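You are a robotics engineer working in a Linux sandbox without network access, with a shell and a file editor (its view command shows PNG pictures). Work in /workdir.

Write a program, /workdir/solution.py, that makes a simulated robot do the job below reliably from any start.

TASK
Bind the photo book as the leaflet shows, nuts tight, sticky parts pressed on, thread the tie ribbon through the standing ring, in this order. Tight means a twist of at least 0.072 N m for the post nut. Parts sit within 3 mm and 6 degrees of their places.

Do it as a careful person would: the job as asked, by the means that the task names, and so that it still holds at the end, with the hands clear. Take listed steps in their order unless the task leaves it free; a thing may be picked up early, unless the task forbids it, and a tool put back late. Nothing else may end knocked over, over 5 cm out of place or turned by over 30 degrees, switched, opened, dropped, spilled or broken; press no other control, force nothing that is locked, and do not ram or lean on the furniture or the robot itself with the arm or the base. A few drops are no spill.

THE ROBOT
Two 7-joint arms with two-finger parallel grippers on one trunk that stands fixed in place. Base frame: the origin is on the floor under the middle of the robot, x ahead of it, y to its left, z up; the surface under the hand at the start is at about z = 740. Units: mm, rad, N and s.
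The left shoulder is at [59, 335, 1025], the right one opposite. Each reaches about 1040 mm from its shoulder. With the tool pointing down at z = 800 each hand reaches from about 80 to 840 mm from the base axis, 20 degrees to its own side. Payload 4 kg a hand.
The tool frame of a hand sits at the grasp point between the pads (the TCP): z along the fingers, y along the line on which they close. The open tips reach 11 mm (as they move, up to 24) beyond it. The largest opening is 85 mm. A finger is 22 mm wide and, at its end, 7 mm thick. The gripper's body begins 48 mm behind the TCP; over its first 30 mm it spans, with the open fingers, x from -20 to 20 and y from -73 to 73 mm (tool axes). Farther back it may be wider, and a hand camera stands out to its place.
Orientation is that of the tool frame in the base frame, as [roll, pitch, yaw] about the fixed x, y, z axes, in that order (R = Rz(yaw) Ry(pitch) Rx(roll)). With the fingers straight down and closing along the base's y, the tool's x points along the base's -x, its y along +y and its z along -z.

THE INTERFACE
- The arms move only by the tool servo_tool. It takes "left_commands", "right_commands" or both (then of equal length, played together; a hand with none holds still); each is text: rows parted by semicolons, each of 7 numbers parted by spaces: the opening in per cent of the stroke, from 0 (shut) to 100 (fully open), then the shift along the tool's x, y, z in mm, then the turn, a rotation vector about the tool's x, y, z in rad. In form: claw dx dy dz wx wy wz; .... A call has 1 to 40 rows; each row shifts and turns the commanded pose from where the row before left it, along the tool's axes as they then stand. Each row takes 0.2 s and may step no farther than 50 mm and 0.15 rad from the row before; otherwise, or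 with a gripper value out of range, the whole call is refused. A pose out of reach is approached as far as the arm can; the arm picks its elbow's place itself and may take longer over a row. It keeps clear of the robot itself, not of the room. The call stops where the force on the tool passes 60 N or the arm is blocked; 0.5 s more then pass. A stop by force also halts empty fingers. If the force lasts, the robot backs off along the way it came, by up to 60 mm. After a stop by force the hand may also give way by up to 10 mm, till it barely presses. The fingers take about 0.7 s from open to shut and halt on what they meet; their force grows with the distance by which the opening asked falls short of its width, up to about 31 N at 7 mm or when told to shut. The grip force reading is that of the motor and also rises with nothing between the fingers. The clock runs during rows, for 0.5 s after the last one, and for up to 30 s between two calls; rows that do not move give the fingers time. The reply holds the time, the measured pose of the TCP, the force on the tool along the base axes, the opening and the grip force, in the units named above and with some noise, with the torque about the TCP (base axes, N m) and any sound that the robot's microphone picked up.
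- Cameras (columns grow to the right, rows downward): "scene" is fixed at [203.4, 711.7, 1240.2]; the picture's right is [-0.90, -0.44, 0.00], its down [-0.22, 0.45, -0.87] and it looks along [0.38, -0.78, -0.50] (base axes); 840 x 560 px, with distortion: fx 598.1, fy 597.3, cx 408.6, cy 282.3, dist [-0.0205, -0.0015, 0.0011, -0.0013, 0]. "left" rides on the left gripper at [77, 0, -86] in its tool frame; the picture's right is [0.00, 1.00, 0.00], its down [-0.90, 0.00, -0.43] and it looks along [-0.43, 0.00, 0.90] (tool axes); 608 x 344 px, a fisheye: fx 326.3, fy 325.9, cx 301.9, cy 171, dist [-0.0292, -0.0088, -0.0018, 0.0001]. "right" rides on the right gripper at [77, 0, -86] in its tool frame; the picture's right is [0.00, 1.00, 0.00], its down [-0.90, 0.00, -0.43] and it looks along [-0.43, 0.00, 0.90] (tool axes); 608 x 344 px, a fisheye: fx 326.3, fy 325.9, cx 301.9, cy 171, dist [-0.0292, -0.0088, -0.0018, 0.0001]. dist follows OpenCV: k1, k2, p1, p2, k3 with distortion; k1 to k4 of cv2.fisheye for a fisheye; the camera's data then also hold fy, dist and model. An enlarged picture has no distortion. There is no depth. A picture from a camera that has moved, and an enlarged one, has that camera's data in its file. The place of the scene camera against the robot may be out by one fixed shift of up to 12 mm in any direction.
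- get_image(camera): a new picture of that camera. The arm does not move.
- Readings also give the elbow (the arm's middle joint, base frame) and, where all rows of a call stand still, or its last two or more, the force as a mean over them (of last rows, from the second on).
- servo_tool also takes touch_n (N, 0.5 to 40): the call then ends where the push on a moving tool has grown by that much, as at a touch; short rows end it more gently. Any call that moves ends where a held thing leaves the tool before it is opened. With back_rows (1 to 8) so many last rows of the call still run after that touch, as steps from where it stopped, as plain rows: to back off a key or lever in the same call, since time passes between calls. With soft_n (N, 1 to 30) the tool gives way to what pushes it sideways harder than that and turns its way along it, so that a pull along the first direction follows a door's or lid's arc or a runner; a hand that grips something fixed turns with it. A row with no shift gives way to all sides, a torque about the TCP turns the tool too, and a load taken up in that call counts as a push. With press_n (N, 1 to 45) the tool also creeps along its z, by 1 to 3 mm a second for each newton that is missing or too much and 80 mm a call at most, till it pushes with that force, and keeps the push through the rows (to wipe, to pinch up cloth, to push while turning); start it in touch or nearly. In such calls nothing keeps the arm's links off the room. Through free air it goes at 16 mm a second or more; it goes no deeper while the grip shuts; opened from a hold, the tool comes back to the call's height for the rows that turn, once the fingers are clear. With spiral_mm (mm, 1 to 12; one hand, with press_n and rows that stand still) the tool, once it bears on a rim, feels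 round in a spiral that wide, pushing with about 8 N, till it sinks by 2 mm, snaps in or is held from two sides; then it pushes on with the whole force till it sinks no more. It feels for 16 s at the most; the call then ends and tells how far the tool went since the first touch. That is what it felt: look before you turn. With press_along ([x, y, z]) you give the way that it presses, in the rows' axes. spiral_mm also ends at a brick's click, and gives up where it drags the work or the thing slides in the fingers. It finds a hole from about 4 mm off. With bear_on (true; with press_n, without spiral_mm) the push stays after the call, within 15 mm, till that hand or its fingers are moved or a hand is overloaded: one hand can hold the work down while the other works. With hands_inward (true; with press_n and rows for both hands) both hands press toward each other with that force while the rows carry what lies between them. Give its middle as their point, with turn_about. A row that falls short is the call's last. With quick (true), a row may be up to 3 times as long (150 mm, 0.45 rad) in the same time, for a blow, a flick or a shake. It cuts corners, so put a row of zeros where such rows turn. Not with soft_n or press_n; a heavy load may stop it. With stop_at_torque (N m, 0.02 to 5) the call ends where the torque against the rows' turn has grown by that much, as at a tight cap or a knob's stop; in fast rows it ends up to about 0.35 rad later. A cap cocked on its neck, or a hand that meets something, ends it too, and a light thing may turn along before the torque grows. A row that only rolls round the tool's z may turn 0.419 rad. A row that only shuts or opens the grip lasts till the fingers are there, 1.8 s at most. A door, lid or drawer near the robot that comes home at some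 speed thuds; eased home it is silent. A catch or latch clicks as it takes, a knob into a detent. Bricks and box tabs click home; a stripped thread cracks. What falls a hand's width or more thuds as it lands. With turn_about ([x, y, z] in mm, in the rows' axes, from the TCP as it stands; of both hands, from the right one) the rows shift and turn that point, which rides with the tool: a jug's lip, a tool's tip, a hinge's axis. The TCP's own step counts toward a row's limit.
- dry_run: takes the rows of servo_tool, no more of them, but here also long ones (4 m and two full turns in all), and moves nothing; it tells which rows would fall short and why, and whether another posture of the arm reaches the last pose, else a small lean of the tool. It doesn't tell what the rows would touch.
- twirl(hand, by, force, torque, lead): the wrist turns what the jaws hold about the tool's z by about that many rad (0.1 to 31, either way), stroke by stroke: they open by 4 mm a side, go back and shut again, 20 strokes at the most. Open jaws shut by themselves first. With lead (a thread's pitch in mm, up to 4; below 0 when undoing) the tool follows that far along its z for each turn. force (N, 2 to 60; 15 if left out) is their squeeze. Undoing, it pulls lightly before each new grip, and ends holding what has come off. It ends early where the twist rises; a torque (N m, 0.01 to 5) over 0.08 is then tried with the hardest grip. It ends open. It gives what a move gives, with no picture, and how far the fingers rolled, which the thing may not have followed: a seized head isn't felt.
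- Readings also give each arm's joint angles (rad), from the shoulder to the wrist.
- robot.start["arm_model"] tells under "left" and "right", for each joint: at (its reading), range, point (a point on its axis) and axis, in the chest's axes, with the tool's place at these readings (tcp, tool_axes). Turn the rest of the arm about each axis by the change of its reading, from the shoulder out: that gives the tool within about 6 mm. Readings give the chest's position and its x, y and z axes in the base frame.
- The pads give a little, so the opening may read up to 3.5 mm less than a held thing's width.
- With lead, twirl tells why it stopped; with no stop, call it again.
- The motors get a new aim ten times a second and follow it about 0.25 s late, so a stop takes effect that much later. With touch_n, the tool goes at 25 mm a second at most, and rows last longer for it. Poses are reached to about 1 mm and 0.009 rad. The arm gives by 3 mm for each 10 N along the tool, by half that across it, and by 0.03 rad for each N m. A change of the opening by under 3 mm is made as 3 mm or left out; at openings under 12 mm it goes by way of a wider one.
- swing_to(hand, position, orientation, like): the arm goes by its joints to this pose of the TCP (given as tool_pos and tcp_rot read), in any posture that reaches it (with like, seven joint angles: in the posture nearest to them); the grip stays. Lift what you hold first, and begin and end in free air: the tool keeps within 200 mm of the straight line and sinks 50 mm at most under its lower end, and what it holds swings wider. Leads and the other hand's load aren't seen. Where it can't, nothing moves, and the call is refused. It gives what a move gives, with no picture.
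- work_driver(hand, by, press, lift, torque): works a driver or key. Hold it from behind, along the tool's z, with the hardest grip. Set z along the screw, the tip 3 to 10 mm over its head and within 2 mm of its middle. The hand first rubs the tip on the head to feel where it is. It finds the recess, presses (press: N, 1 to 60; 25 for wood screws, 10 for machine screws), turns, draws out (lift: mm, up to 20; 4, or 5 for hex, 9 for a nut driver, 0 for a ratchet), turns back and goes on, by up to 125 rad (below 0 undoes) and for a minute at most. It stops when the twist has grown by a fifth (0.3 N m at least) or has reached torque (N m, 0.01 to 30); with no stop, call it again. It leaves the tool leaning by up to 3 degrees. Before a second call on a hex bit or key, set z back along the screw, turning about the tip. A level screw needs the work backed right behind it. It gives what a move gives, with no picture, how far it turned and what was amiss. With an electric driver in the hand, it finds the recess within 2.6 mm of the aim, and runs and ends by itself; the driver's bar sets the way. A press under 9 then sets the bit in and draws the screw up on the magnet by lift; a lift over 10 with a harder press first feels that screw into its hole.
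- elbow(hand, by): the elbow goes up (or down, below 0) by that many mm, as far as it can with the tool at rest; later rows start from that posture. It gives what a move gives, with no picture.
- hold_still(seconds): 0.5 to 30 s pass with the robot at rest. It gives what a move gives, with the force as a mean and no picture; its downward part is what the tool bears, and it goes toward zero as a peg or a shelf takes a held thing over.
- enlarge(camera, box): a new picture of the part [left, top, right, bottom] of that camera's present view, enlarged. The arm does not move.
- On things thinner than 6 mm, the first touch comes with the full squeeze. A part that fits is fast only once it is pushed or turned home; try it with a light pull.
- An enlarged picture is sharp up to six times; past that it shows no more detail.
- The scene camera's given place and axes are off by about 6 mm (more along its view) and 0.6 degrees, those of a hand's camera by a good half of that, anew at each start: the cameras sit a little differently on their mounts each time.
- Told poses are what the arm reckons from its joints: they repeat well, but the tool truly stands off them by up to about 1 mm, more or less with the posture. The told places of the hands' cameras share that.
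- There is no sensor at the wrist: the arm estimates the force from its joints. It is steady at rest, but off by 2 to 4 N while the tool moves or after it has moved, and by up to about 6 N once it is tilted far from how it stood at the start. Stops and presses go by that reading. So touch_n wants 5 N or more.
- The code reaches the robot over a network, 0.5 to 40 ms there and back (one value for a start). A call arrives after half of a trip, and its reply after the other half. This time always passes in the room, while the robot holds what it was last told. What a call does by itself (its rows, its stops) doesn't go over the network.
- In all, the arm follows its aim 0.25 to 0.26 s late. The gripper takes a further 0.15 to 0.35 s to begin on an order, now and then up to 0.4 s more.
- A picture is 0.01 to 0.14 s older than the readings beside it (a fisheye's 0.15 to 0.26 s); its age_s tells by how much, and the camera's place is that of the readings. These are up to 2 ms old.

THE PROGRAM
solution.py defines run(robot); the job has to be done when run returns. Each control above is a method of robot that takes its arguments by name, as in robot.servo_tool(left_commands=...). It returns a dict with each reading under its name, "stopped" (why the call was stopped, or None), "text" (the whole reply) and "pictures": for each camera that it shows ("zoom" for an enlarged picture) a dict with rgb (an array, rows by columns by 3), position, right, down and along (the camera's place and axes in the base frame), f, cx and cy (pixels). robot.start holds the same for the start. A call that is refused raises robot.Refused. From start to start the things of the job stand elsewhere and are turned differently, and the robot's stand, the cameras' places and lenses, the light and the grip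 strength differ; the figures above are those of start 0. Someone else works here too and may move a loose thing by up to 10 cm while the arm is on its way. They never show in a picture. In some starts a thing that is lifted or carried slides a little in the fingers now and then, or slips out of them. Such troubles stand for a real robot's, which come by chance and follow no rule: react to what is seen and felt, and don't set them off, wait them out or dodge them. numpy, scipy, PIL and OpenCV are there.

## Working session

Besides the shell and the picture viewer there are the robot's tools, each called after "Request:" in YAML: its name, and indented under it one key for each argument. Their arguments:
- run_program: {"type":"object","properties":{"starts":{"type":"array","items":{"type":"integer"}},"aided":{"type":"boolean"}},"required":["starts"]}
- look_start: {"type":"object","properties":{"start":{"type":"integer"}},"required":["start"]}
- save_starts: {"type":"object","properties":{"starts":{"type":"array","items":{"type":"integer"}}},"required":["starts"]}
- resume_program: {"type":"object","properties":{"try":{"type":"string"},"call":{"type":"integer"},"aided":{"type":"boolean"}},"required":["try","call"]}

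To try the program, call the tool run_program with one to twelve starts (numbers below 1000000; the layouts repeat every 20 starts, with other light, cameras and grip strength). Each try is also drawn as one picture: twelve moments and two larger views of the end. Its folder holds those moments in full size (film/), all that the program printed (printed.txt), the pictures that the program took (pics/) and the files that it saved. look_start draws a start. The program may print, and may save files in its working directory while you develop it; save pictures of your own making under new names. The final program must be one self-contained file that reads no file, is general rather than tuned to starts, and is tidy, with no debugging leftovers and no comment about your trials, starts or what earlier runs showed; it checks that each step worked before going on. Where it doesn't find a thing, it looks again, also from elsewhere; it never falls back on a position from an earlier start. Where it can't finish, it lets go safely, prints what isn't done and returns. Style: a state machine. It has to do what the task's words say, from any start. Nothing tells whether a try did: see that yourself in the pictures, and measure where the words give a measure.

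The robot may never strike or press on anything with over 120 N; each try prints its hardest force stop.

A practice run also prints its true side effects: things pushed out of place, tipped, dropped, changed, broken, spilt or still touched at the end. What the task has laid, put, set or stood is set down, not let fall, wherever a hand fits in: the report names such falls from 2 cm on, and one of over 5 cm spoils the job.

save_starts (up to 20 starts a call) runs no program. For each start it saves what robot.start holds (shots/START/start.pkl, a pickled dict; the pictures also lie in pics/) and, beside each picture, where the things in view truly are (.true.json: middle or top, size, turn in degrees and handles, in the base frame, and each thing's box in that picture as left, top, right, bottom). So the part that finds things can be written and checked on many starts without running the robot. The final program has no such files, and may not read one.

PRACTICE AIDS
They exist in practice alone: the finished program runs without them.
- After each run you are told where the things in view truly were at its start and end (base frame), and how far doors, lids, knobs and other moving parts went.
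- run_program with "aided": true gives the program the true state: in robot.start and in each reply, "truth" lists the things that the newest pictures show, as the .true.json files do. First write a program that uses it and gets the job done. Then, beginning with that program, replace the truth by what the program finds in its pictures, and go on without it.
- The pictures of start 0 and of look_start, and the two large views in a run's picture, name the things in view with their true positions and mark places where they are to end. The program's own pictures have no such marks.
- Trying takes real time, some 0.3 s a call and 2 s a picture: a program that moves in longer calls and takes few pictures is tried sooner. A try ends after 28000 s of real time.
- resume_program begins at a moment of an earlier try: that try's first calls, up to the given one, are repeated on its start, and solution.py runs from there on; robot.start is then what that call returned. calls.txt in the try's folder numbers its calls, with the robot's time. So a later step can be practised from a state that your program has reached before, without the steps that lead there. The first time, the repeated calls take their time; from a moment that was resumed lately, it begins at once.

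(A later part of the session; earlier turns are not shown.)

View /workdir/tmp/a.png

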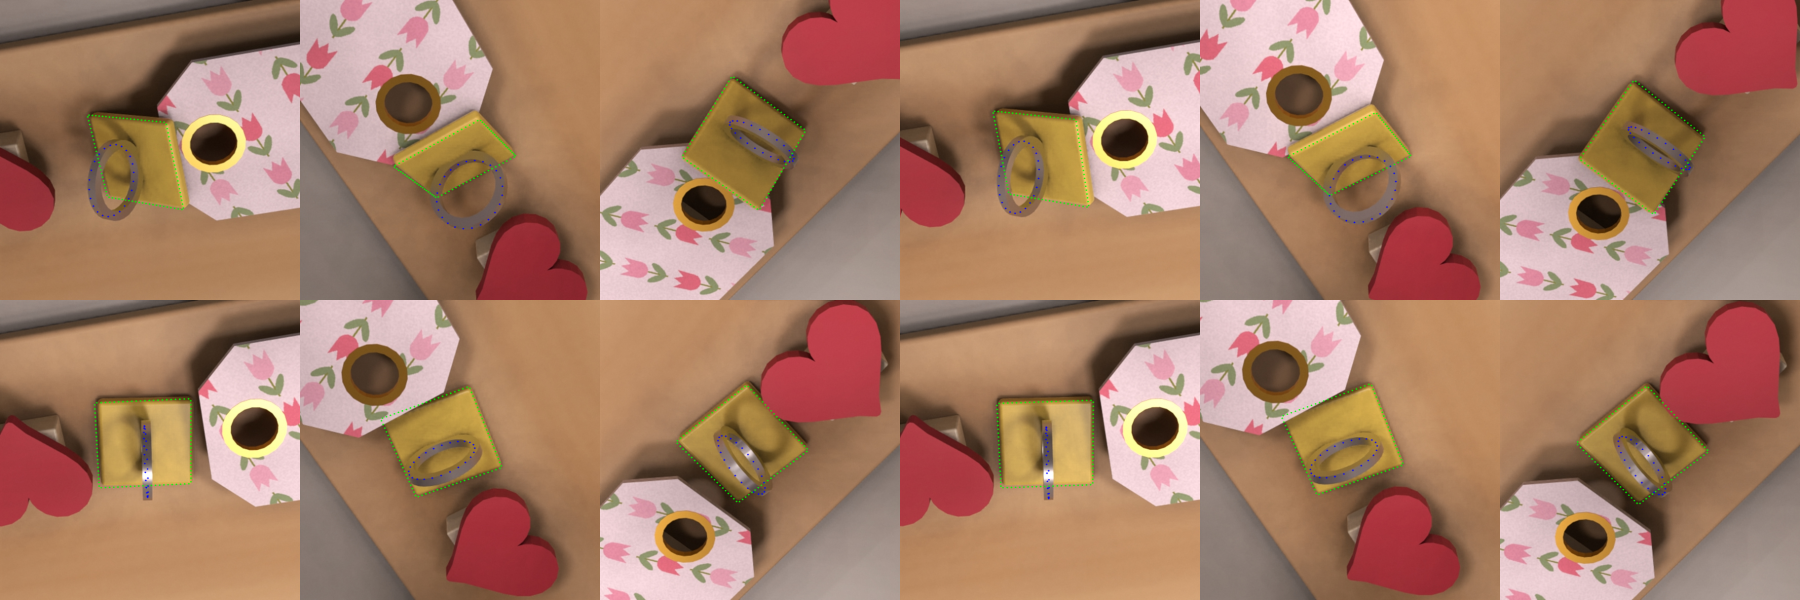

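```bash
cd /workdir; wc -l src/*.py dev/*.py; cat b.sh
```

```text
   126 src/a_geometry.py
   309 src/b_robot.py
   287 src/c_measure.py
   246 src/d_parts.py
   218 src/e_hand.py
   423 src/f_job.py
    66 dev/cal0.py
    20 dev/cam.py
     9 dev/data.py
    14 dev/e1.py
    41 dev/e2.py
    21 dev/e3.py
    23 dev/e4.py
    28 dev/e5.py
    92 dev/h.py
    34 dev/lib.py
    10 dev/mounts.py
    24 dev/view.py
     9 dev/vl.py
    27 dev/vm.py
    54 dev/x0.py
    47 dev/x1.py
    31 dev/x2.py
    40 dev/x3.py
    28 dev/x4.py
    71 dev/xlib.py
  2298 total
#!/bin/bash
# b.sh [STOP_STATE|-] [RUN SNAP [extra.py]] : dev build
cd /workdir; cat src/*.py dev/h.py > solution.py
[ -n "$1" ] && [ "$1" != - ] && echo "STOP_AT = '$1'" >> solution.py
[ -n "$2" ] && python - "$2" "$3" <<'P'
import sys,glob,pickle,base64
d=glob.glob(f"/workdir/runs/{sys.argv[1]}*")[0]; s=pickle.load(open(d+"/snaps.pkl",'rb'))[int(sys.argv[2])]
open('/workdir/solution.py','a').write("RESUME = %r\n"%base64.b64encode(pickle.dumps(s))); print("resume",d.split('/')[-1],s[0],"call",s[1])
P
[ -n "$4" ] && cat "$4" >> solution.py
python -m py_compile solution.py
```

```bash
cd /workdir; cat src/a_geometry.py src/b_robot.py
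```

```text
"""Binds the photo book as its leaflet shows and threads the tie ribbon through the standing ring.

Lengths are in mm, angles in rad and forces in N. A pose is a 4 x 4 matrix in the base frame.
"""
import dataclasses
import enum
import functools
import itertools
import math
from typing import Callable, NamedTuple

import cv2
import numpy as np
from scipy import ndimage, optimize
from scipy.spatial.transform import Rotation

TABLE = 740.0
UP = np.array([0.0, 0.0, 1.0])


# ---------------------------------------------------------------- poses

def unit(vector):
    return vector / np.linalg.norm(vector, axis=-1, keepdims=True)


def pose_of(axes, origin):
    pose = np.eye(4)
    pose[:3, :3], pose[:3, 3] = axes, origin
    return pose


def shift(x, y, z):
    return pose_of(np.eye(3), (x, y, z))


def turn(x, y, z):
    return pose_of(Rotation.from_rotvec((x, y, z)).as_matrix(), 0)


def nudge(six):
    """The pose for a shift and a rotation vector."""
    return pose_of(Rotation.from_rotvec(six[3:]).as_matrix(), six[:3])


def level(x, y, z, yaw=0.0):
    return shift(x, y, z) @ turn(0, 0, yaw)


def inverse(pose):
    return pose_of(pose[:3, :3].T, -pose[:3, :3].T @ pose[:3, 3])


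def apply(pose, points):
    return np.asarray(points, float) @ pose[:3, :3].T + pose[:3, 3]


def place(pose):
    return pose[:3, 3].copy()


def heading(pose):
    return math.atan2(pose[1, 0], pose[0, 0])


def tilt(pose):
    return math.acos(np.clip(pose[2, 2], -1, 1))


def levelled(pose):
    return level(*place(pose), heading(pose))


def raised(pose, by):
    return shift(0, 0, by) @ pose


def swung(pose, pivot, rotation):
    """A pose turned about a point by a rotation vector in the base axes."""
    return shift(*pivot) @ turn(*rotation) @ shift(*-np.asarray(pivot)) @ pose


def wrap(angle, period=2 * math.pi):
    return (angle + period / 2) % period - period / 2


def gap(a, b):
    """The level distance between two points."""
    return math.hypot(a[0] - b[0], a[1] - b[1])


def rotation_between(start, end):
    """The rotation vector, in the base axes, that turns one pose into another."""
    return Rotation.from_matrix(end[:3, :3] @ start[:3, :3].T).as_rotvec()


def variations(pose, **ranges):
    """All the poses that differ from one by the given shifts (x, y, z) and turns (roll, pitch, yaw)."""
    axes = [ranges.get(name, [0.0]) for name in ("x", "y", "z", "roll", "pitch", "yaw")]
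    steps = np.stack(np.meshgrid(*axes, indexing="ij"), -1).reshape(-1, 6)
    poses = np.tile(np.eye(4), (len(steps), 1, 1))
    poses[:, :3, :3], poses[:, :3, 3] = Rotation.from_rotvec(steps[:, 3:]).as_matrix(), steps[:, :3]
    return pose @ poses


def span(half, step):
    return step * np.arange(-round(half / step), round(half / step) + 1)


def around(count):
    """Evenly spread level directions."""
    angles = np.linspace(0, 2 * math.pi, count, endpoint=False)
    return np.stack([np.cos(angles), np.sin(angles), np.zeros(count)], 1)


def lattice(x=0.0, y=0.0, z=0.0):
    """The points with all combinations of the given coordinates."""
    return np.stack(np.meshgrid(x, y, z, indexing="ij"), -1).reshape(-1, 3).astype(float)


def grid_on(plane, half, step):
    """A square grid of points in the x-y plane of a pose."""
    ticks = span(half, step)
    return apply(plane, lattice(ticks, ticks)).reshape(len(ticks), len(ticks), 3)


# ---------------------------------------------------------------- arms and cameras

FINGERS_DOWN = turn(0, math.pi, 0)
CAMERA = shift(77, 0, -86) @ turn(0, -math.atan2(0.43, 0.90), 0) @ turn(0, 0, math.pi / 2)
FISHEYE_SIZE = np.array([608, 344])
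FISHEYE_FOCUS = 326.0
FULL_OPENING = 85.0
UPPER_ARM, FOREARM, WRIST_BEHIND_TOOL = 420.8, 314.3, 310.0
EASY_REACH = 715.0
TRAVEL_HEIGHT = 920.0
WALL_CLEARANCE = 85.0


class Trouble(Exception):
    """A step has not worked."""


def tip_reach(width):
    """How far the finger tips reach beyond the tool's origin at an opening."""
    return math.sqrt(57.15 ** 2 - (width / 2 - 5.87) ** 2) - 32.84


def pinch(point, yaw, width, lean=0.0):
    """The tool pose with a point midway between the finger tips.

    At yaw 0 the jaws close along y and the camera is on the -x side. A lean turns the tool about
    the closing line, and a positive one lifts the camera.
    """
    return level(*point, yaw) @ FINGERS_DOWN @ turn(0, lean, 0) @ shift(0, 0, -tip_reach(width))


def chroma(rgb):
    """The logarithms of red over green and of blue over green, which shade and exposure leave alone."""
    logs = np.log(rgb + 8)
    return logs[..., [0, 2]] - logs[..., [1]]


class Tint(NamedTuple):
    """A range of chroma, counted from that of the grey table, with the least light and yellowness."""

    red: tuple
    blue: tuple
    light: float = 0.0
    yellow: float = -9.0


class View:
    """An enlarged picture of a hand camera, with the means to relate it to the room."""

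    def __init__(self, picture, arm, middle, radius):
        self.rgb = picture["rgb"].astype(np.float32)
        self.middle, self.radius = np.array(middle), radius
        self.centre = np.array([picture["cx"], picture["cy"]])
        self.told_focus = picture["f"]
        left, _, right = np.linalg.svd(np.array([picture["right"], picture["down"], picture["along"]]).T)
        self.told = pose_of(left @ right, picture["position"])
        self.arm = arm

    @property
    def pose(self):
        return self.told @ self.arm.mount

    @property
    def focus(self):
        return self.told_focus * self.arm.zoom

    @property
    def eye(self):
        return place(self.pose)

    def tints(self):
        smooth = cv2.GaussianBlur(self.rgb, (0, 0), 1.0)
        shades, light = chroma(smooth), smooth[..., 1] / np.percentile(smooth[::8, ::8, 1], 90)
        return np.dstack([shades, light, -shades.sum(2)]).astype(np.float32)

    def mask(self, tint):
        low, high = np.array([tint.red, tint.blue]).T + self.arm.grey
        least = np.r_[low, tint.light, tint.yellow - self.arm.grey.sum()]
        return cv2.inRange(self.tints, least, np.r_[high, 99, 99]).astype(np.float32) / 255

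    def share(self, tint, points):
        """How many of the points show in a tint."""
        return self.sample(points[None], self.mask(tint)).mean()

    def project(self, points):
        local = apply(inverse(self.pose), points)
        return local[..., :2] / np.maximum(local[..., 2:], 1.0) * self.focus + self.centre

    def shows(self, points):
        pixels = self.project(points)
        return ((pixels > 1) & (pixels < np.array(self.rgb.shape[1::-1]) - 2)).all(-1)

    def sample(self, points, layer=None):
        """The picture's colours, or the values of a layer of its size, at a grid of points."""
        pixels = self.project(points).astype(np.float32)
        return cv2.remap(self.rgb if layer is None else layer, pixels[..., 0], pixels[..., 1], cv2.INTER_LINEAR)

    def rays(self, pixels):
        flat = (np.asarray(pixels, float) - self.centre) / self.focus
        return unit(np.concatenate([flat, np.ones_like(flat[..., :1])], -1)) @ self.pose[:3, :3].T

    def on_plane(self, pixels, z):
        rays = self.rays(pixels)
        return self.eye + rays * ((z - self.eye[2]) / rays[..., 2:])


class Chain:
    """The joints of an arm."""

    def __init__(self, model, chest):
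        self.at, self.axes = np.array(model["at"]), np.array(model["axis"])
        self.points = np.array(model["point"]) + chest
        self.home = pose_of(np.array(model["tool_axes"]).T, np.array(model["tcp"]) + chest)
        self.limits = np.array(model["range"]).T + [[0.15], [-0.12]]
        self.shoulder = self.points[1]

    def forward(self, angles):
        """The tool's pose and the places of the joints."""
        pose, joints = np.eye(4), []
        for point, axis, angle in zip(self.points, self.axes, angles - self.at):
            axes = cv2.Rodrigues(axis * angle)[0]
            pose = pose @ pose_of(axes, point - axes @ point)
            joints.append(apply(pose, point))
        return pose @ self.home, np.array(joints)

    def reach(self, pose):
        """How far the wrist is from the shoulder."""
        return np.linalg.norm(apply(pose, (0, 0, -WRIST_BEHIND_TOOL)) - self.shoulder)

    def solve(self, target):
        """Joint angles for a tool pose, with the elbow as high as it can be, or None."""
        def misses(angles):
            pose, excess = self.forward(angles)[0], angles - np.clip(angles, *self.limits)
            return np.r_[angles[2], place(pose) - place(target), 100 * (pose - target)[:3, :3].ravel(), 100 * excess]

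        wrist = apply(target, (0, 0, -WRIST_BEHIND_TOOL)) - self.shoulder
        bearing = math.atan2(wrist[1], wrist[0]) * self.axes[0, 2]
        bend = math.acos(np.clip((wrist @ wrist - UPPER_ARM ** 2 - FOREARM ** 2) / (2 * UPPER_ARM * FOREARM), -1, 0.98))
        lift = math.acos(unit(wrist)[2]) - math.atan2(FOREARM * math.sin(bend), UPPER_ARM + FOREARM * math.cos(bend))
        guesses = [np.array([bearing, lift, 0, bend, twist, 1.0, roll])
                   for twist in (-2.2, -1.1, 0, 1.1, 2.2) for roll in (-2.4, -0.8, 0.8, 2.4)]
        for guess in sorted(guesses, key=lambda angles: np.linalg.norm(misses(angles)))[:3]:
            found = optimize.least_squares(misses, guess, method="lm", max_nfev=200, ftol=1e-4, x_scale=1.0)
            if np.linalg.norm(found.fun[1:]) < 0.5 and abs(found.x[2]) < 0.9:
                return found.x
        return None


class Link:
    """The robot together with its latest readings."""

    def __init__(self, robot):
        self.robot, self.readings = robot, robot.start

    def call(self, control, **arguments):
        try:
            reply = getattr(self.robot, control)(**arguments)
        except self.robot.Refused as refusal:
            raise Trouble(f"{control} was refused: {refusal}") from refusal
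        if "left_tool_pos" in reply:
            self.readings = reply
        return reply


class Arm:
    """One arm with its gripper and its camera."""

    def __init__(self, link, side):
        self.link, self.side = link, side
        self.sign = 1 if side == "left" else -1
        self.opening = FULL_OPENING
        self.mount, self.zoom, self.grey = np.eye(4), 1.0, np.zeros(2)
        self.aim, self.averaged = None, 0
        self.chain = Chain(link.readings["arm_model"][side], link.readings["chest position"])
        self.wall = -math.inf

    def reading(self, name):
        return self.link.readings[f"{self.side}_{name}"]

    @property
    def pose(self):
        return pose_of(Rotation.from_euler("xyz", self.reading("tcp_rot")).as_matrix(), self.reading("tool_pos"))

    @property
    def width(self):
        return self.reading("gripper_width")

    def posture(self, pose):
        """Joint angles for a tool pose that keep the arm off the wall on the right, or None."""
        angles = self.chain.solve(pose) if self.chain.reach(pose) < UPPER_ARM + FOREARM else None
        if angles is None or self.chain.forward(angles)[1][:, 1].min() < self.wall + WALL_CLEARANCE:
            return None
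        return angles

    def overhead(self, pose, height=TRAVEL_HEIGHT):
        """A pose raised to a height, and drawn toward the shoulder if it is hard to reach there."""
        pose = raised(pose, max(0, height - pose[2, 3]))
        inward = unit((self.chain.shoulder - place(pose)) * (1, 1, 0))
        while self.chain.reach(pose) > EASY_REACH:
            pose = shift(*(3 * inward)) @ pose
        return pose

    def eased(self, pose, pivot, most=0.11):
        """A pose tilted about a point toward the shoulder, if it is hard to reach as it is."""
        axis = unit(np.cross(UP, self.chain.shoulder - pivot))
        choices = [swung(pose, pivot, angle * axis) for angle in np.linspace(0, most, 12)]
        return next((choice for choice in choices if self.chain.reach(choice) <= EASY_REACH), choices[-1])

    def can_work(self, *poses):
        """Whether the arm can come down to the first of the poses and take up all of them."""
        return all(self.posture(pose) is not None for pose in (*poses, self.overhead(poses[0])))

    def rows(self, targets, pace, swivel=0.14):
        """Rows that lead from the pose now aimed at straight through the targets."""
        rows, start = [], self.pose if self.aim is None else self.aim
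        for target in targets:
            step, rotation = place(target) - place(start), start[:3, :3].T @ rotation_between(start, target)
            count = max(1, math.ceil(max(np.linalg.norm(step) / pace, np.linalg.norm(rotation) / swivel)))
            for done in range(count):
                axes = start[:3, :3] @ Rotation.from_rotvec(rotation * done / count).as_matrix()
                rows.append([*(axes.T @ step / count), *(rotation / count)])
            start = target
        return rows

    def commands(self, rows):
        claw = 100 * self.opening / FULL_OPENING
        return {f"{self.side}_commands": ";".join(" ".join(f"{v:.4f}" for v in (claw, *row)) for row in rows)}

    def play(self, rows, **options):
        for first in range(0, len(rows), 40):
            reply = self.link.call("servo_tool", **self.commands(rows[first:first + 40]), **options)
            if reply["stopped"]:
                break
        return reply

    def go(self, *targets, pace=40.0, **options):
        """Moves through the targets and tells whether it got to the last one without a stop.

        Rows count from the pose that the arm aims at, which it misses by a little each time. So
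        that aim is kept track of, and averaged with the readings.
        """
        stopped = self.play(self.rows(targets, pace) + [[0] * 6], **options)["stopped"]
        miss = np.r_[place(self.pose) - place(targets[-1]), rotation_between(targets[-1], self.pose)]
        if stopped or np.linalg.norm(miss[:3]) > 1.5:
            self.forget_aim()
        else:
            self.averaged = min(self.averaged + 1, 10)
            self.aim = shift(*place(targets[-1])) @ nudge(miss / self.averaged) @ pose_of(targets[-1][:3, :3], 0)
        return not stopped

    def forget_aim(self):
        self.aim, self.averaged = None, 0

    def wait(self, rows=2, **options):
        return self.play([[0] * 6] * rows, **options)

    def move(self, *targets, pace=40.0):
        """Moves through free air."""
        if not self.go(*targets, pace=pace):
            raise Trouble(f"the {self.side} arm was stopped on its way")
        if np.linalg.norm(place(targets[-1]) - place(self.pose)) > 5:
            raise Trouble(f"the {self.side} arm does not reach its goal")

    def travel(self, target):
        """Goes up, swings over to above a pose, and comes down to it."""
        above = self.overhead(target)
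        angles = self.posture(above)
        if angles is None:
            raise Trouble(f"the {self.side} arm cannot take up a pose")
        if self.pose[2, 3] < TRAVEL_HEIGHT - 5:
            self.move(self.overhead(self.pose))
        if abs(angles - self.reading("joint angles")).max() > 0.3:
            self.forget_aim()
            self.link.call("swing_to", hand=self.side, position=list(place(above)), like=list(angles),
                           orientation=list(Rotation.from_matrix(above[:3, :3]).as_euler("xyz")))
        self.move(above, target)

    def jaws(self, opening):
        self.opening = float(np.clip(opening, 0, FULL_OPENING))
        self.wait(1)
        self.wait(2)

    def viewpoint(self, point, distance, yaw, slope=math.pi / 2):
        """The tool pose from which the camera looks at a point, down the given slope."""
        return (level(*point, yaw) @ turn(0, slope + math.pi / 2, 0) @ turn(0, 0, math.pi / 2)
                @ shift(0, 0, -distance) @ inverse(CAMERA))

    def watch(self, point, radius, distance, yaw, slope=math.pi / 2):
        """Goes to look at a point, from the nearest yaw that the arm can take up."""
        for swerve in np.radians([0, 20, -20, 45, -45, 70, -70, 100, -100, 140, -140, 180]):
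            pose = self.viewpoint(point, distance, yaw + swerve, slope)
            if self.chain.reach(pose) <= EASY_REACH + 10 and self.can_work(pose):
                self.travel(pose)
                self.wait()
                return self.look(point, radius)
        raise Trouble(f"the {self.side} arm finds no place to look from")

    def look(self, point, radius):
        """An enlarged picture of what lies within a radius of a point."""
        local = apply(inverse(self.pose @ CAMERA @ self.mount), point)
        aside = np.linalg.norm(local[:2]) + 1e-9
        middle = FISHEYE_SIZE / 2 + FISHEYE_FOCUS * math.atan2(aside, local[2]) * local[:2] / aside
        half = np.clip(FISHEYE_FOCUS * math.atan2(radius, np.linalg.norm(local)), 45, FISHEYE_SIZE[1] / 2)
        middle = np.clip(middle, half, FISHEYE_SIZE - half)
        box = [int(v) for v in (*(middle - half), *(middle + half))]
        return View(self.link.call("enlarge", camera=self.side, box=box)["pictures"]["zoom"], self, point, radius)
```

```bash
cd /workdir; cat src/c_measure.py
```

```text
# ---------------------------------------------------------------- measuring in pictures

HOLE_RADIUS = 3.1
HOLE_SPACING = 38.0


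def table_grey(views):
    """The chroma of the table, which is the commonest of the nearly grey ones."""
    colours = np.concatenate([cv2.blur(view.rgb, (5, 5))[::4, ::4].reshape(-1, 3) for view in views])
    shades = chroma(colours[(colours.max(1) < 248) & (colours.min(1) > 70)])
    counts, reds, blues = np.histogram2d(*shades.T, bins=(50, 36), range=((-0.2, 0.3), (-0.2, 0.16)))
    if counts.sum() < 100:
        raise Trouble("the table does not show")
    red, blue = np.unravel_index(ndimage.gaussian_filter(counts, 1).argmax(), counts.shape)
    return np.median(shades[np.linalg.norm(shades - (reds[red], blues[blue]), axis=1) < 0.03], 0)


def disc(diameter):
    size = 2 * round(diameter / 2) + 1
    return cv2.getStructuringElement(cv2.MORPH_ELLIPSE, (size, size))


def solid(view, tint, gaps, lines=0.0):
    """The mask of a tint with narrow gaps closed and thin lines left out; both widths are in mm."""
    pixels_per_mm = view.focus / np.linalg.norm(view.middle - view.eye)
    closed = cv2.morphologyEx(view.mask(tint), cv2.MORPH_CLOSE, disc(gaps * pixels_per_mm))
    return cv2.morphologyEx(closed, cv2.MORPH_OPEN, disc(lines * pixels_per_mm))


def patches(view, mask, z, least, most=math.inf):
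    """The connected parts of a mask whose area lies between two bounds, as one point per square mm."""
    points = grid_on(level(*view.middle[:2], z), 1.2 * view.radius, 1.0)
    count, labels, sizes, _ = cv2.connectedComponentsWithStats((view.sample(points, mask) > 0.5).astype(np.uint8))
    return [points[labels == k] for k in range(1, count) if least <= sizes[k, cv2.CC_STAT_AREA] <= most]


def peaks(strength, offsets, favour=1.0):
    """For each row, where between the offsets its most favoured peak lies, and how high that is."""
    summits = strength * (strength == ndimage.maximum_filter1d(strength, 3, axis=1))
    rows, best = np.arange(len(strength)), (summits * favour)[:, 1:-1].argmax(1) + 1
    before, top, after = (strength[rows, best + k] for k in (-1, 0, 1))
    between = np.clip(0.5 * (after - before) / np.maximum(2 * top - before - after, 1e-6), -1, 1)
    return offsets[best] + between * (offsets[1] - offsets[0]), top


def robust_solve(matrix, wanted, scale, prior=1e-3):
    """Least squares that gives little weight to rows that miss by much more than the scale."""
    weights = np.ones(len(wanted))
    for widening in (4, 2, 1, 1, 1):
        weighted = matrix.T * weights
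        solution = np.linalg.solve(weighted @ matrix + np.eye(matrix.shape[1]) * prior, weighted @ wanted)
        misses = wanted - matrix @ solution
        weights = 1 / (1 + (misses / (scale * widening)) ** 2) ** 2
    return solution, misses


def fit_hole(view, plane):
    """The middle of the hole that lies near the origin of a plane, or None."""
    spokes, radii = around(40), np.arange(1.4, 5.2, 0.08)
    for _ in range(3):
        colours = view.sample(apply(plane, radii[None, :, None] * spokes[:, None]))
        face = np.median(colours[:, -8:].reshape(-1, 3), 0)
        unlike = np.minimum(np.linalg.norm(colours - face, axis=2), 0.45 * np.linalg.norm(face))
        brink, _ = peaks(-ndimage.gaussian_filter1d(unlike, 2, axis=1, order=1, mode="nearest"), radii)
        (x, y, radius), misses = robust_solve(np.c_[spokes[:, :2], np.ones(len(spokes))], brink, 0.15)
        plane = plane @ shift(x, y, 0)
    round_enough = abs(radius - HOLE_RADIUS) < 0.5 and np.mean(abs(misses) < 0.2) > 0.7
    return place(plane) if round_enough else None


def find_holes(view, plane, half):
    """The middles of the binding holes in a square of a plane."""
    step = 0.7
    points = grid_on(plane, half, step)
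    picture = np.log(cv2.GaussianBlur(view.sample(points), (0, 0), 0.8) + 15)

    def at_radius(radius, count):
        return [np.roll(picture, np.round(spoke[:2] * radius / step).astype(int), (0, 1)) for spoke in around(count)]

    def distance(a, b):
        return cv2.transform(cv2.absdiff(a, b), np.ones((1, 3)))

    border = at_radius(4.9, 10)
    face = sum(border) / len(border)
    score = (np.min([distance(inner, face) for inner in at_radius(1.9, 6)], 0)
             - np.max([distance(outer, face) for outer in border], 0))
    spots = (score > 0.25) & (score == cv2.dilate(score, np.ones((9, 9), np.uint8)))
    holes = [fit_hole(view, pose_of(plane[:3, :3], point)) for point in points[spots]]
    return [hole for hole in holes if hole is not None]


def hole_pairs(holes, within=1.2):
    return [(a, b) for a, b in itertools.combinations(range(len(holes)), 2)
            if abs(np.linalg.norm(holes[a] - holes[b]) - HOLE_SPACING) < within]


def calibrate(arm, views, middle):
    """Finds how a camera really sits on its hand, from the same holes seen from several sides."""
    holes, sightings = [], []
    for index, view in enumerate(views):
        found = find_holes(view, level(*middle), 170)
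        for hole in (found[k] for k in set(itertools.chain(*hole_pairs(found, 2.5)))):
            same = [k for k, known in enumerate(holes) if gap(hole, known) < 15]
            if not same:
                holes.append(hole)
            sightings.append((index, same[0] if same else len(holes) - 1, *view.project(hole)))
    sightings = np.array(sightings).reshape(-1, 4)
    counts = np.bincount(sightings[:, 1].astype(int), minlength=len(holes))
    sightings = sightings[counts[sightings[:, 1].astype(int)] >= 3]
    if len(sightings) < 16:
        raise Trouble(f"the {arm.side} camera sees too few holes to measure itself by")
    in_view, of_hole = sightings[:, :2].astype(int).T
    pairs = np.array([pair for pair in hole_pairs(holes, 2.5) if counts[list(pair)].min() >= 3], int).reshape(-1, 2)
    expected = np.array([4, 4, 6, 0.008, 0.008, 0.008, 0.004, 0.7])

    def misses(unknowns):
        mount = unknowns * expected
        arm.mount, arm.zoom = nudge(mount[:6]), 1 + mount[6]
        points = np.concatenate([view.on_plane(sightings[in_view == k, 2:], middle[2] + mount[7])[:, :2]
                                 for k, view in enumerate(views)])
        means = np.stack([np.bincount(of_hole, points[:, k], len(holes)) for k in (0, 1)], 1) / counts[:, None]
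        spacings = np.linalg.norm(means[pairs[:, 0]] - means[pairs[:, 1]], axis=1)
        return np.r_[(points - means[of_hole]).ravel() / 0.15, (spacings - HOLE_SPACING) / 0.03, unknowns]

    solution = optimize.least_squares(misses, np.zeros(8), loss="soft_l1").x
    if np.median(abs(misses(solution))) > 2:
        arm.mount, arm.zoom = np.eye(4), 1.0
        raise Trouble(f"the pictures of the {arm.side} camera do not agree")


# An edge is a row of: a point, the way to search across it, its own direction, the depth of the
# side face below it, and how far it lies from other edges that could be mistaken for it.

def edge_rows(points, across, along, depth=0.0, room=99.0):
    count = len(points)
    return np.c_[points, np.broadcast_to(across, (count, 3)), np.broadcast_to(along, (count, 3)),
                 np.broadcast_to(depth, count), np.broadcast_to(room, count)]


def polygon(corners, z, depth, step=2.0, room=99.0):
    """The edges along an anticlockwise outline of a top face."""
    corners = np.c_[np.array(corners, float), np.full(len(corners), z)]
    sides = []
    for start, end in zip(corners, np.roll(corners, -1, 0)):
        count, along = max(1, round(np.linalg.norm(end - start) / step)), unit(end - start)
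        points = start + np.outer((np.arange(count) + 0.5) / count, end - start)
        sides.append(edge_rows(points, np.cross(along, UP), along, depth, room))
    return np.concatenate(sides)


def rectangle(length, width, z, depth, step=2.0, middle=(0, 0), room=99.0):
    corners = np.array([(1, 1), (-1, 1), (-1, -1), (1, -1)]) * (length / 2, width / 2) + middle
    return polygon(corners, z, depth, step, room)


def circle(middle, radius, inward=False, count=24, room=99.0):
    spokes = around(count)
    return edge_rows(middle + radius * spokes, -spokes if inward else spokes, np.cross(UP, spokes), 0, room)


def cylinder_sides(eye, foot, radius, heights):
    """The two lines in which an upright cylinder shows against what is behind it, searched from outside."""
    sideways = unit(np.cross(UP, eye - foot))
    return np.concatenate([edge_rows(foot + sign * radius * sideways + np.outer(heights, UP), -sign * sideways, UP)
                           for sign in (1, -1)])


def edge_sightings(view, edges, pose, reach):
    """Searches across edges for the first change of colour.

    Each find gives a row: how a shift and a turn of the pose move the edge in the picture, how far
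    it has to move, and the contrast.
    """
    if callable(edges):
        edges = edges(apply(inverse(pose), view.eye))
    points, across = apply(pose, edges[:, :3]), edges[:, 3:6] @ pose[:3, :3].T
    sight = view.eye - points
    side_seen = edges[:, 9] * (sight * across).sum(1) / np.maximum(sight @ pose[:3, 2], 1)
    usable = (view.shows(points + reach * across) & view.shows(points - reach * across)
              & (side_seen < 0.4) & (reach <= edges[:, 10]))
    if not usable.any():
        return np.zeros((0, 8))
    edges, points, across = edges[usable], points[usable], across[usable]
    along, offsets = edges[:, 6:9] @ pose[:3, :3].T, np.linspace(-reach, reach, 41)
    lines = points[:, None] + offsets[None, :, None] * across[:, None]
    colours = sum(view.sample(lines + k * along[:, None]) for k in (-0.25, 0, 0.25)) / 3
    blur = max(1.0, np.linalg.norm(sight, axis=1).mean() / view.focus / (offsets[1] - offsets[0]))
    slopes = ndimage.gaussian_filter1d(colours, blur, axis=1, order=1, mode="nearest") * blur
    strength = np.linalg.norm(slopes - 0.5 * slopes.mean(2, keepdims=True), axis=2)
    strength *= 100 / (colours[:, :3].mean((1, 2))[:, None] + 30)
    crossed = np.cumsum(np.maximum(strength - 0.6, 0), 1) / blur
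    found, contrast = peaks(strength, offsets, np.exp(-0.5 * (offsets / reach) ** 2 - crossed / 12))
    normals = unit(np.cross(points + found[:, None] * across - view.eye, along))
    local = normals @ pose[:3, :3]
    return np.c_[local, np.cross(edges[:, :3], local), ((view.eye - points) * normals).sum(1), contrast]


def leeway(x, y, z, roll, pitch, yaw):
    """How far a guessed pose may be off, in mm and degrees along its own axes."""
    return np.maximum([x, y, z, *np.radians([roll, pitch, yaw])], 1e-6)


LYING = leeway(10, 10, 0, 0, 0, 20)
LYING_AT_ANY_HEIGHT = leeway(10, 10, 5, 0, 0, 20)
ANY_WAY = leeway(10, 10, 5, 10, 10, 20)
BETWEEN_PADS = leeway(3, 0.5, 1, 0.5, 2, 0.3)


def fit_edges(views, edges, guess, freedom=LYING, reaches=(4, 2, 1)):
    """Moves a pose until the edges lie on those in the pictures. Also tells the share that then does."""
    pose, moved = guess, np.zeros(6)
    for reach in reaches:
        rows = np.concatenate([edge_sightings(view, edges, pose, reach) for view in views])
        clear = rows[rows[:, 7] > 1.0]
        if len(clear) < 8:
            return pose, 0.0
        moved, misses = robust_solve(clear[:, :6], clear[:, 6] + clear[:, :6] @ moved, 0.1 + reach / 6,
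                                     (0.3 + reach / 5) ** 2 / freedom ** 2)
        pose = guess @ nudge(moved)
    return pose, np.sum(abs(misses) < 0.35) / len(rows)


def clearest(views, edges, poses, slack=0.4):
    """Of several poses, the one at which the edges show most clearly, give or take some slack."""
    scores = np.zeros(len(poses))
    for view in views:
        rows = edges(apply(inverse(poses[len(poses) // 2]), view.eye)) if callable(edges) else edges
        axes = poses[:, :3, :3].transpose(0, 2, 1)
        points, across = rows[:, :3] @ axes + poses[:, None, :3, 3], rows[:, 3:6] @ axes
        before, beyond = view.sample(points - slack * across), view.sample(points + slack * across)
        change = beyond - before
        contrast = np.linalg.norm(change - 0.5 * change.mean(2, keepdims=True), axis=2) / (before.mean(2) + beyond.mean(2) + 60)
        scores += (contrast / (contrast + 0.06) * view.shows(points)).mean(1)
    return poses[scores.argmax()]


def best_cover(view, mask, edges, poses, slack):
    """Of several poses, the one at which a mask best fills the edges and ends at them, and how well."""
    probes = np.r_[edges[:, :3] - slack * edges[:, 3:6], edges[:, :3] + slack * edges[:, 3:6]]
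    points = probes @ poses[:, :3, :3].transpose(0, 2, 1) + poses[:, None, :3, 3]
    inside, outside = np.split(view.sample(points, cv2.GaussianBlur(mask, (0, 0), 2)), 2, 1)
    scores = (inside - outside).mean(1)
    return poses[scores.argmax()], scores.max()


def distance_outside(view, tint):
    """For each pixel, how many mm it lies outside the things of a tint."""
    inside = ndimage.binary_fill_holes(solid(view, tint, 3.5, 3.2) > 0.5).astype(np.uint8)
    pixels = cv2.distanceTransform(1 - inside, cv2.DIST_L2, 5) - cv2.distanceTransform(inside, cv2.DIST_L2, 5)
    return cv2.GaussianBlur(np.clip(pixels, -999, 999), (0, 0), 1) * (np.linalg.norm(view.middle - view.eye) / view.focus)


def outline_misses(view, distances, corners, poses):
    """For poses of a convex body, how far points along its outline lie outside a silhouette."""
    pixels = view.project(corners @ poses[:, :3, :3].transpose(0, 2, 1) + poses[:, None, :3, 3])
    hull = np.take_along_axis(pixels, (pixels @ around(24)[:, :2].T).argmax(1)[..., None], 1)
    hull = np.concatenate([hull, hull[:, :1]], 1)
    ends = np.cumsum(np.linalg.norm(np.diff(hull, axis=1), axis=2) + 1e-6, 1)
    marks = ends[:, -1:] * (np.arange(40) + 0.5) / 40
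    side = (marks[..., None] > ends[:, None]).sum(2)[..., None]
    start, end = np.take_along_axis(hull, side, 1), np.take_along_axis(hull, side + 1, 1)
    points = end - unit(end - start + 1e-9) * (np.take_along_axis(ends, side[..., 0], 1) - marks)[..., None]
    return ndimage.map_coordinates(distances, points.T[::-1], float, 1, "nearest").T


def fit_body(views, tint, corners, guesses, tries=8):
    """The pose at which a convex body's outlines lie on the silhouettes, and the share of them that does."""
    maps = [distance_outside(view, tint) for view in views]

    def misses(poses):
        return np.concatenate([outline_misses(view, distances, corners, poses) for view, distances in zip(views, maps)], 1)

    def costs(poses, scale):
        return np.log1p((misses(poses) / scale) ** 2).mean(1)

    steps = np.array([0.2, 0.2, 0.2, 0.02, 0.02, 0.02])
    probes = np.array([nudge(sign * step) for sign in (1, -1) for step in np.diag(steps)])
    poses = np.array(guesses)[np.argsort(costs(np.array(guesses), 1.5))[:tries]]
    for scale in (2, 2, 1.5, 1, 1, 0.7, 0.5, 0.4, 0.3, 0.3):
        for pose in poses:
            ahead, behind = np.split(misses(pose @ probes), 2)
            move, _ = robust_solve((ahead - behind).T / 2, -(ahead + behind).mean(0) / 2, scale, 0.01)
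            pose[:] = pose @ nudge(np.clip(move, -12, 12) * steps)
    pose = poses[costs(poses, 0.3).argmin()]
    return pose, np.mean(abs(misses(pose[None])) < 0.6)
```

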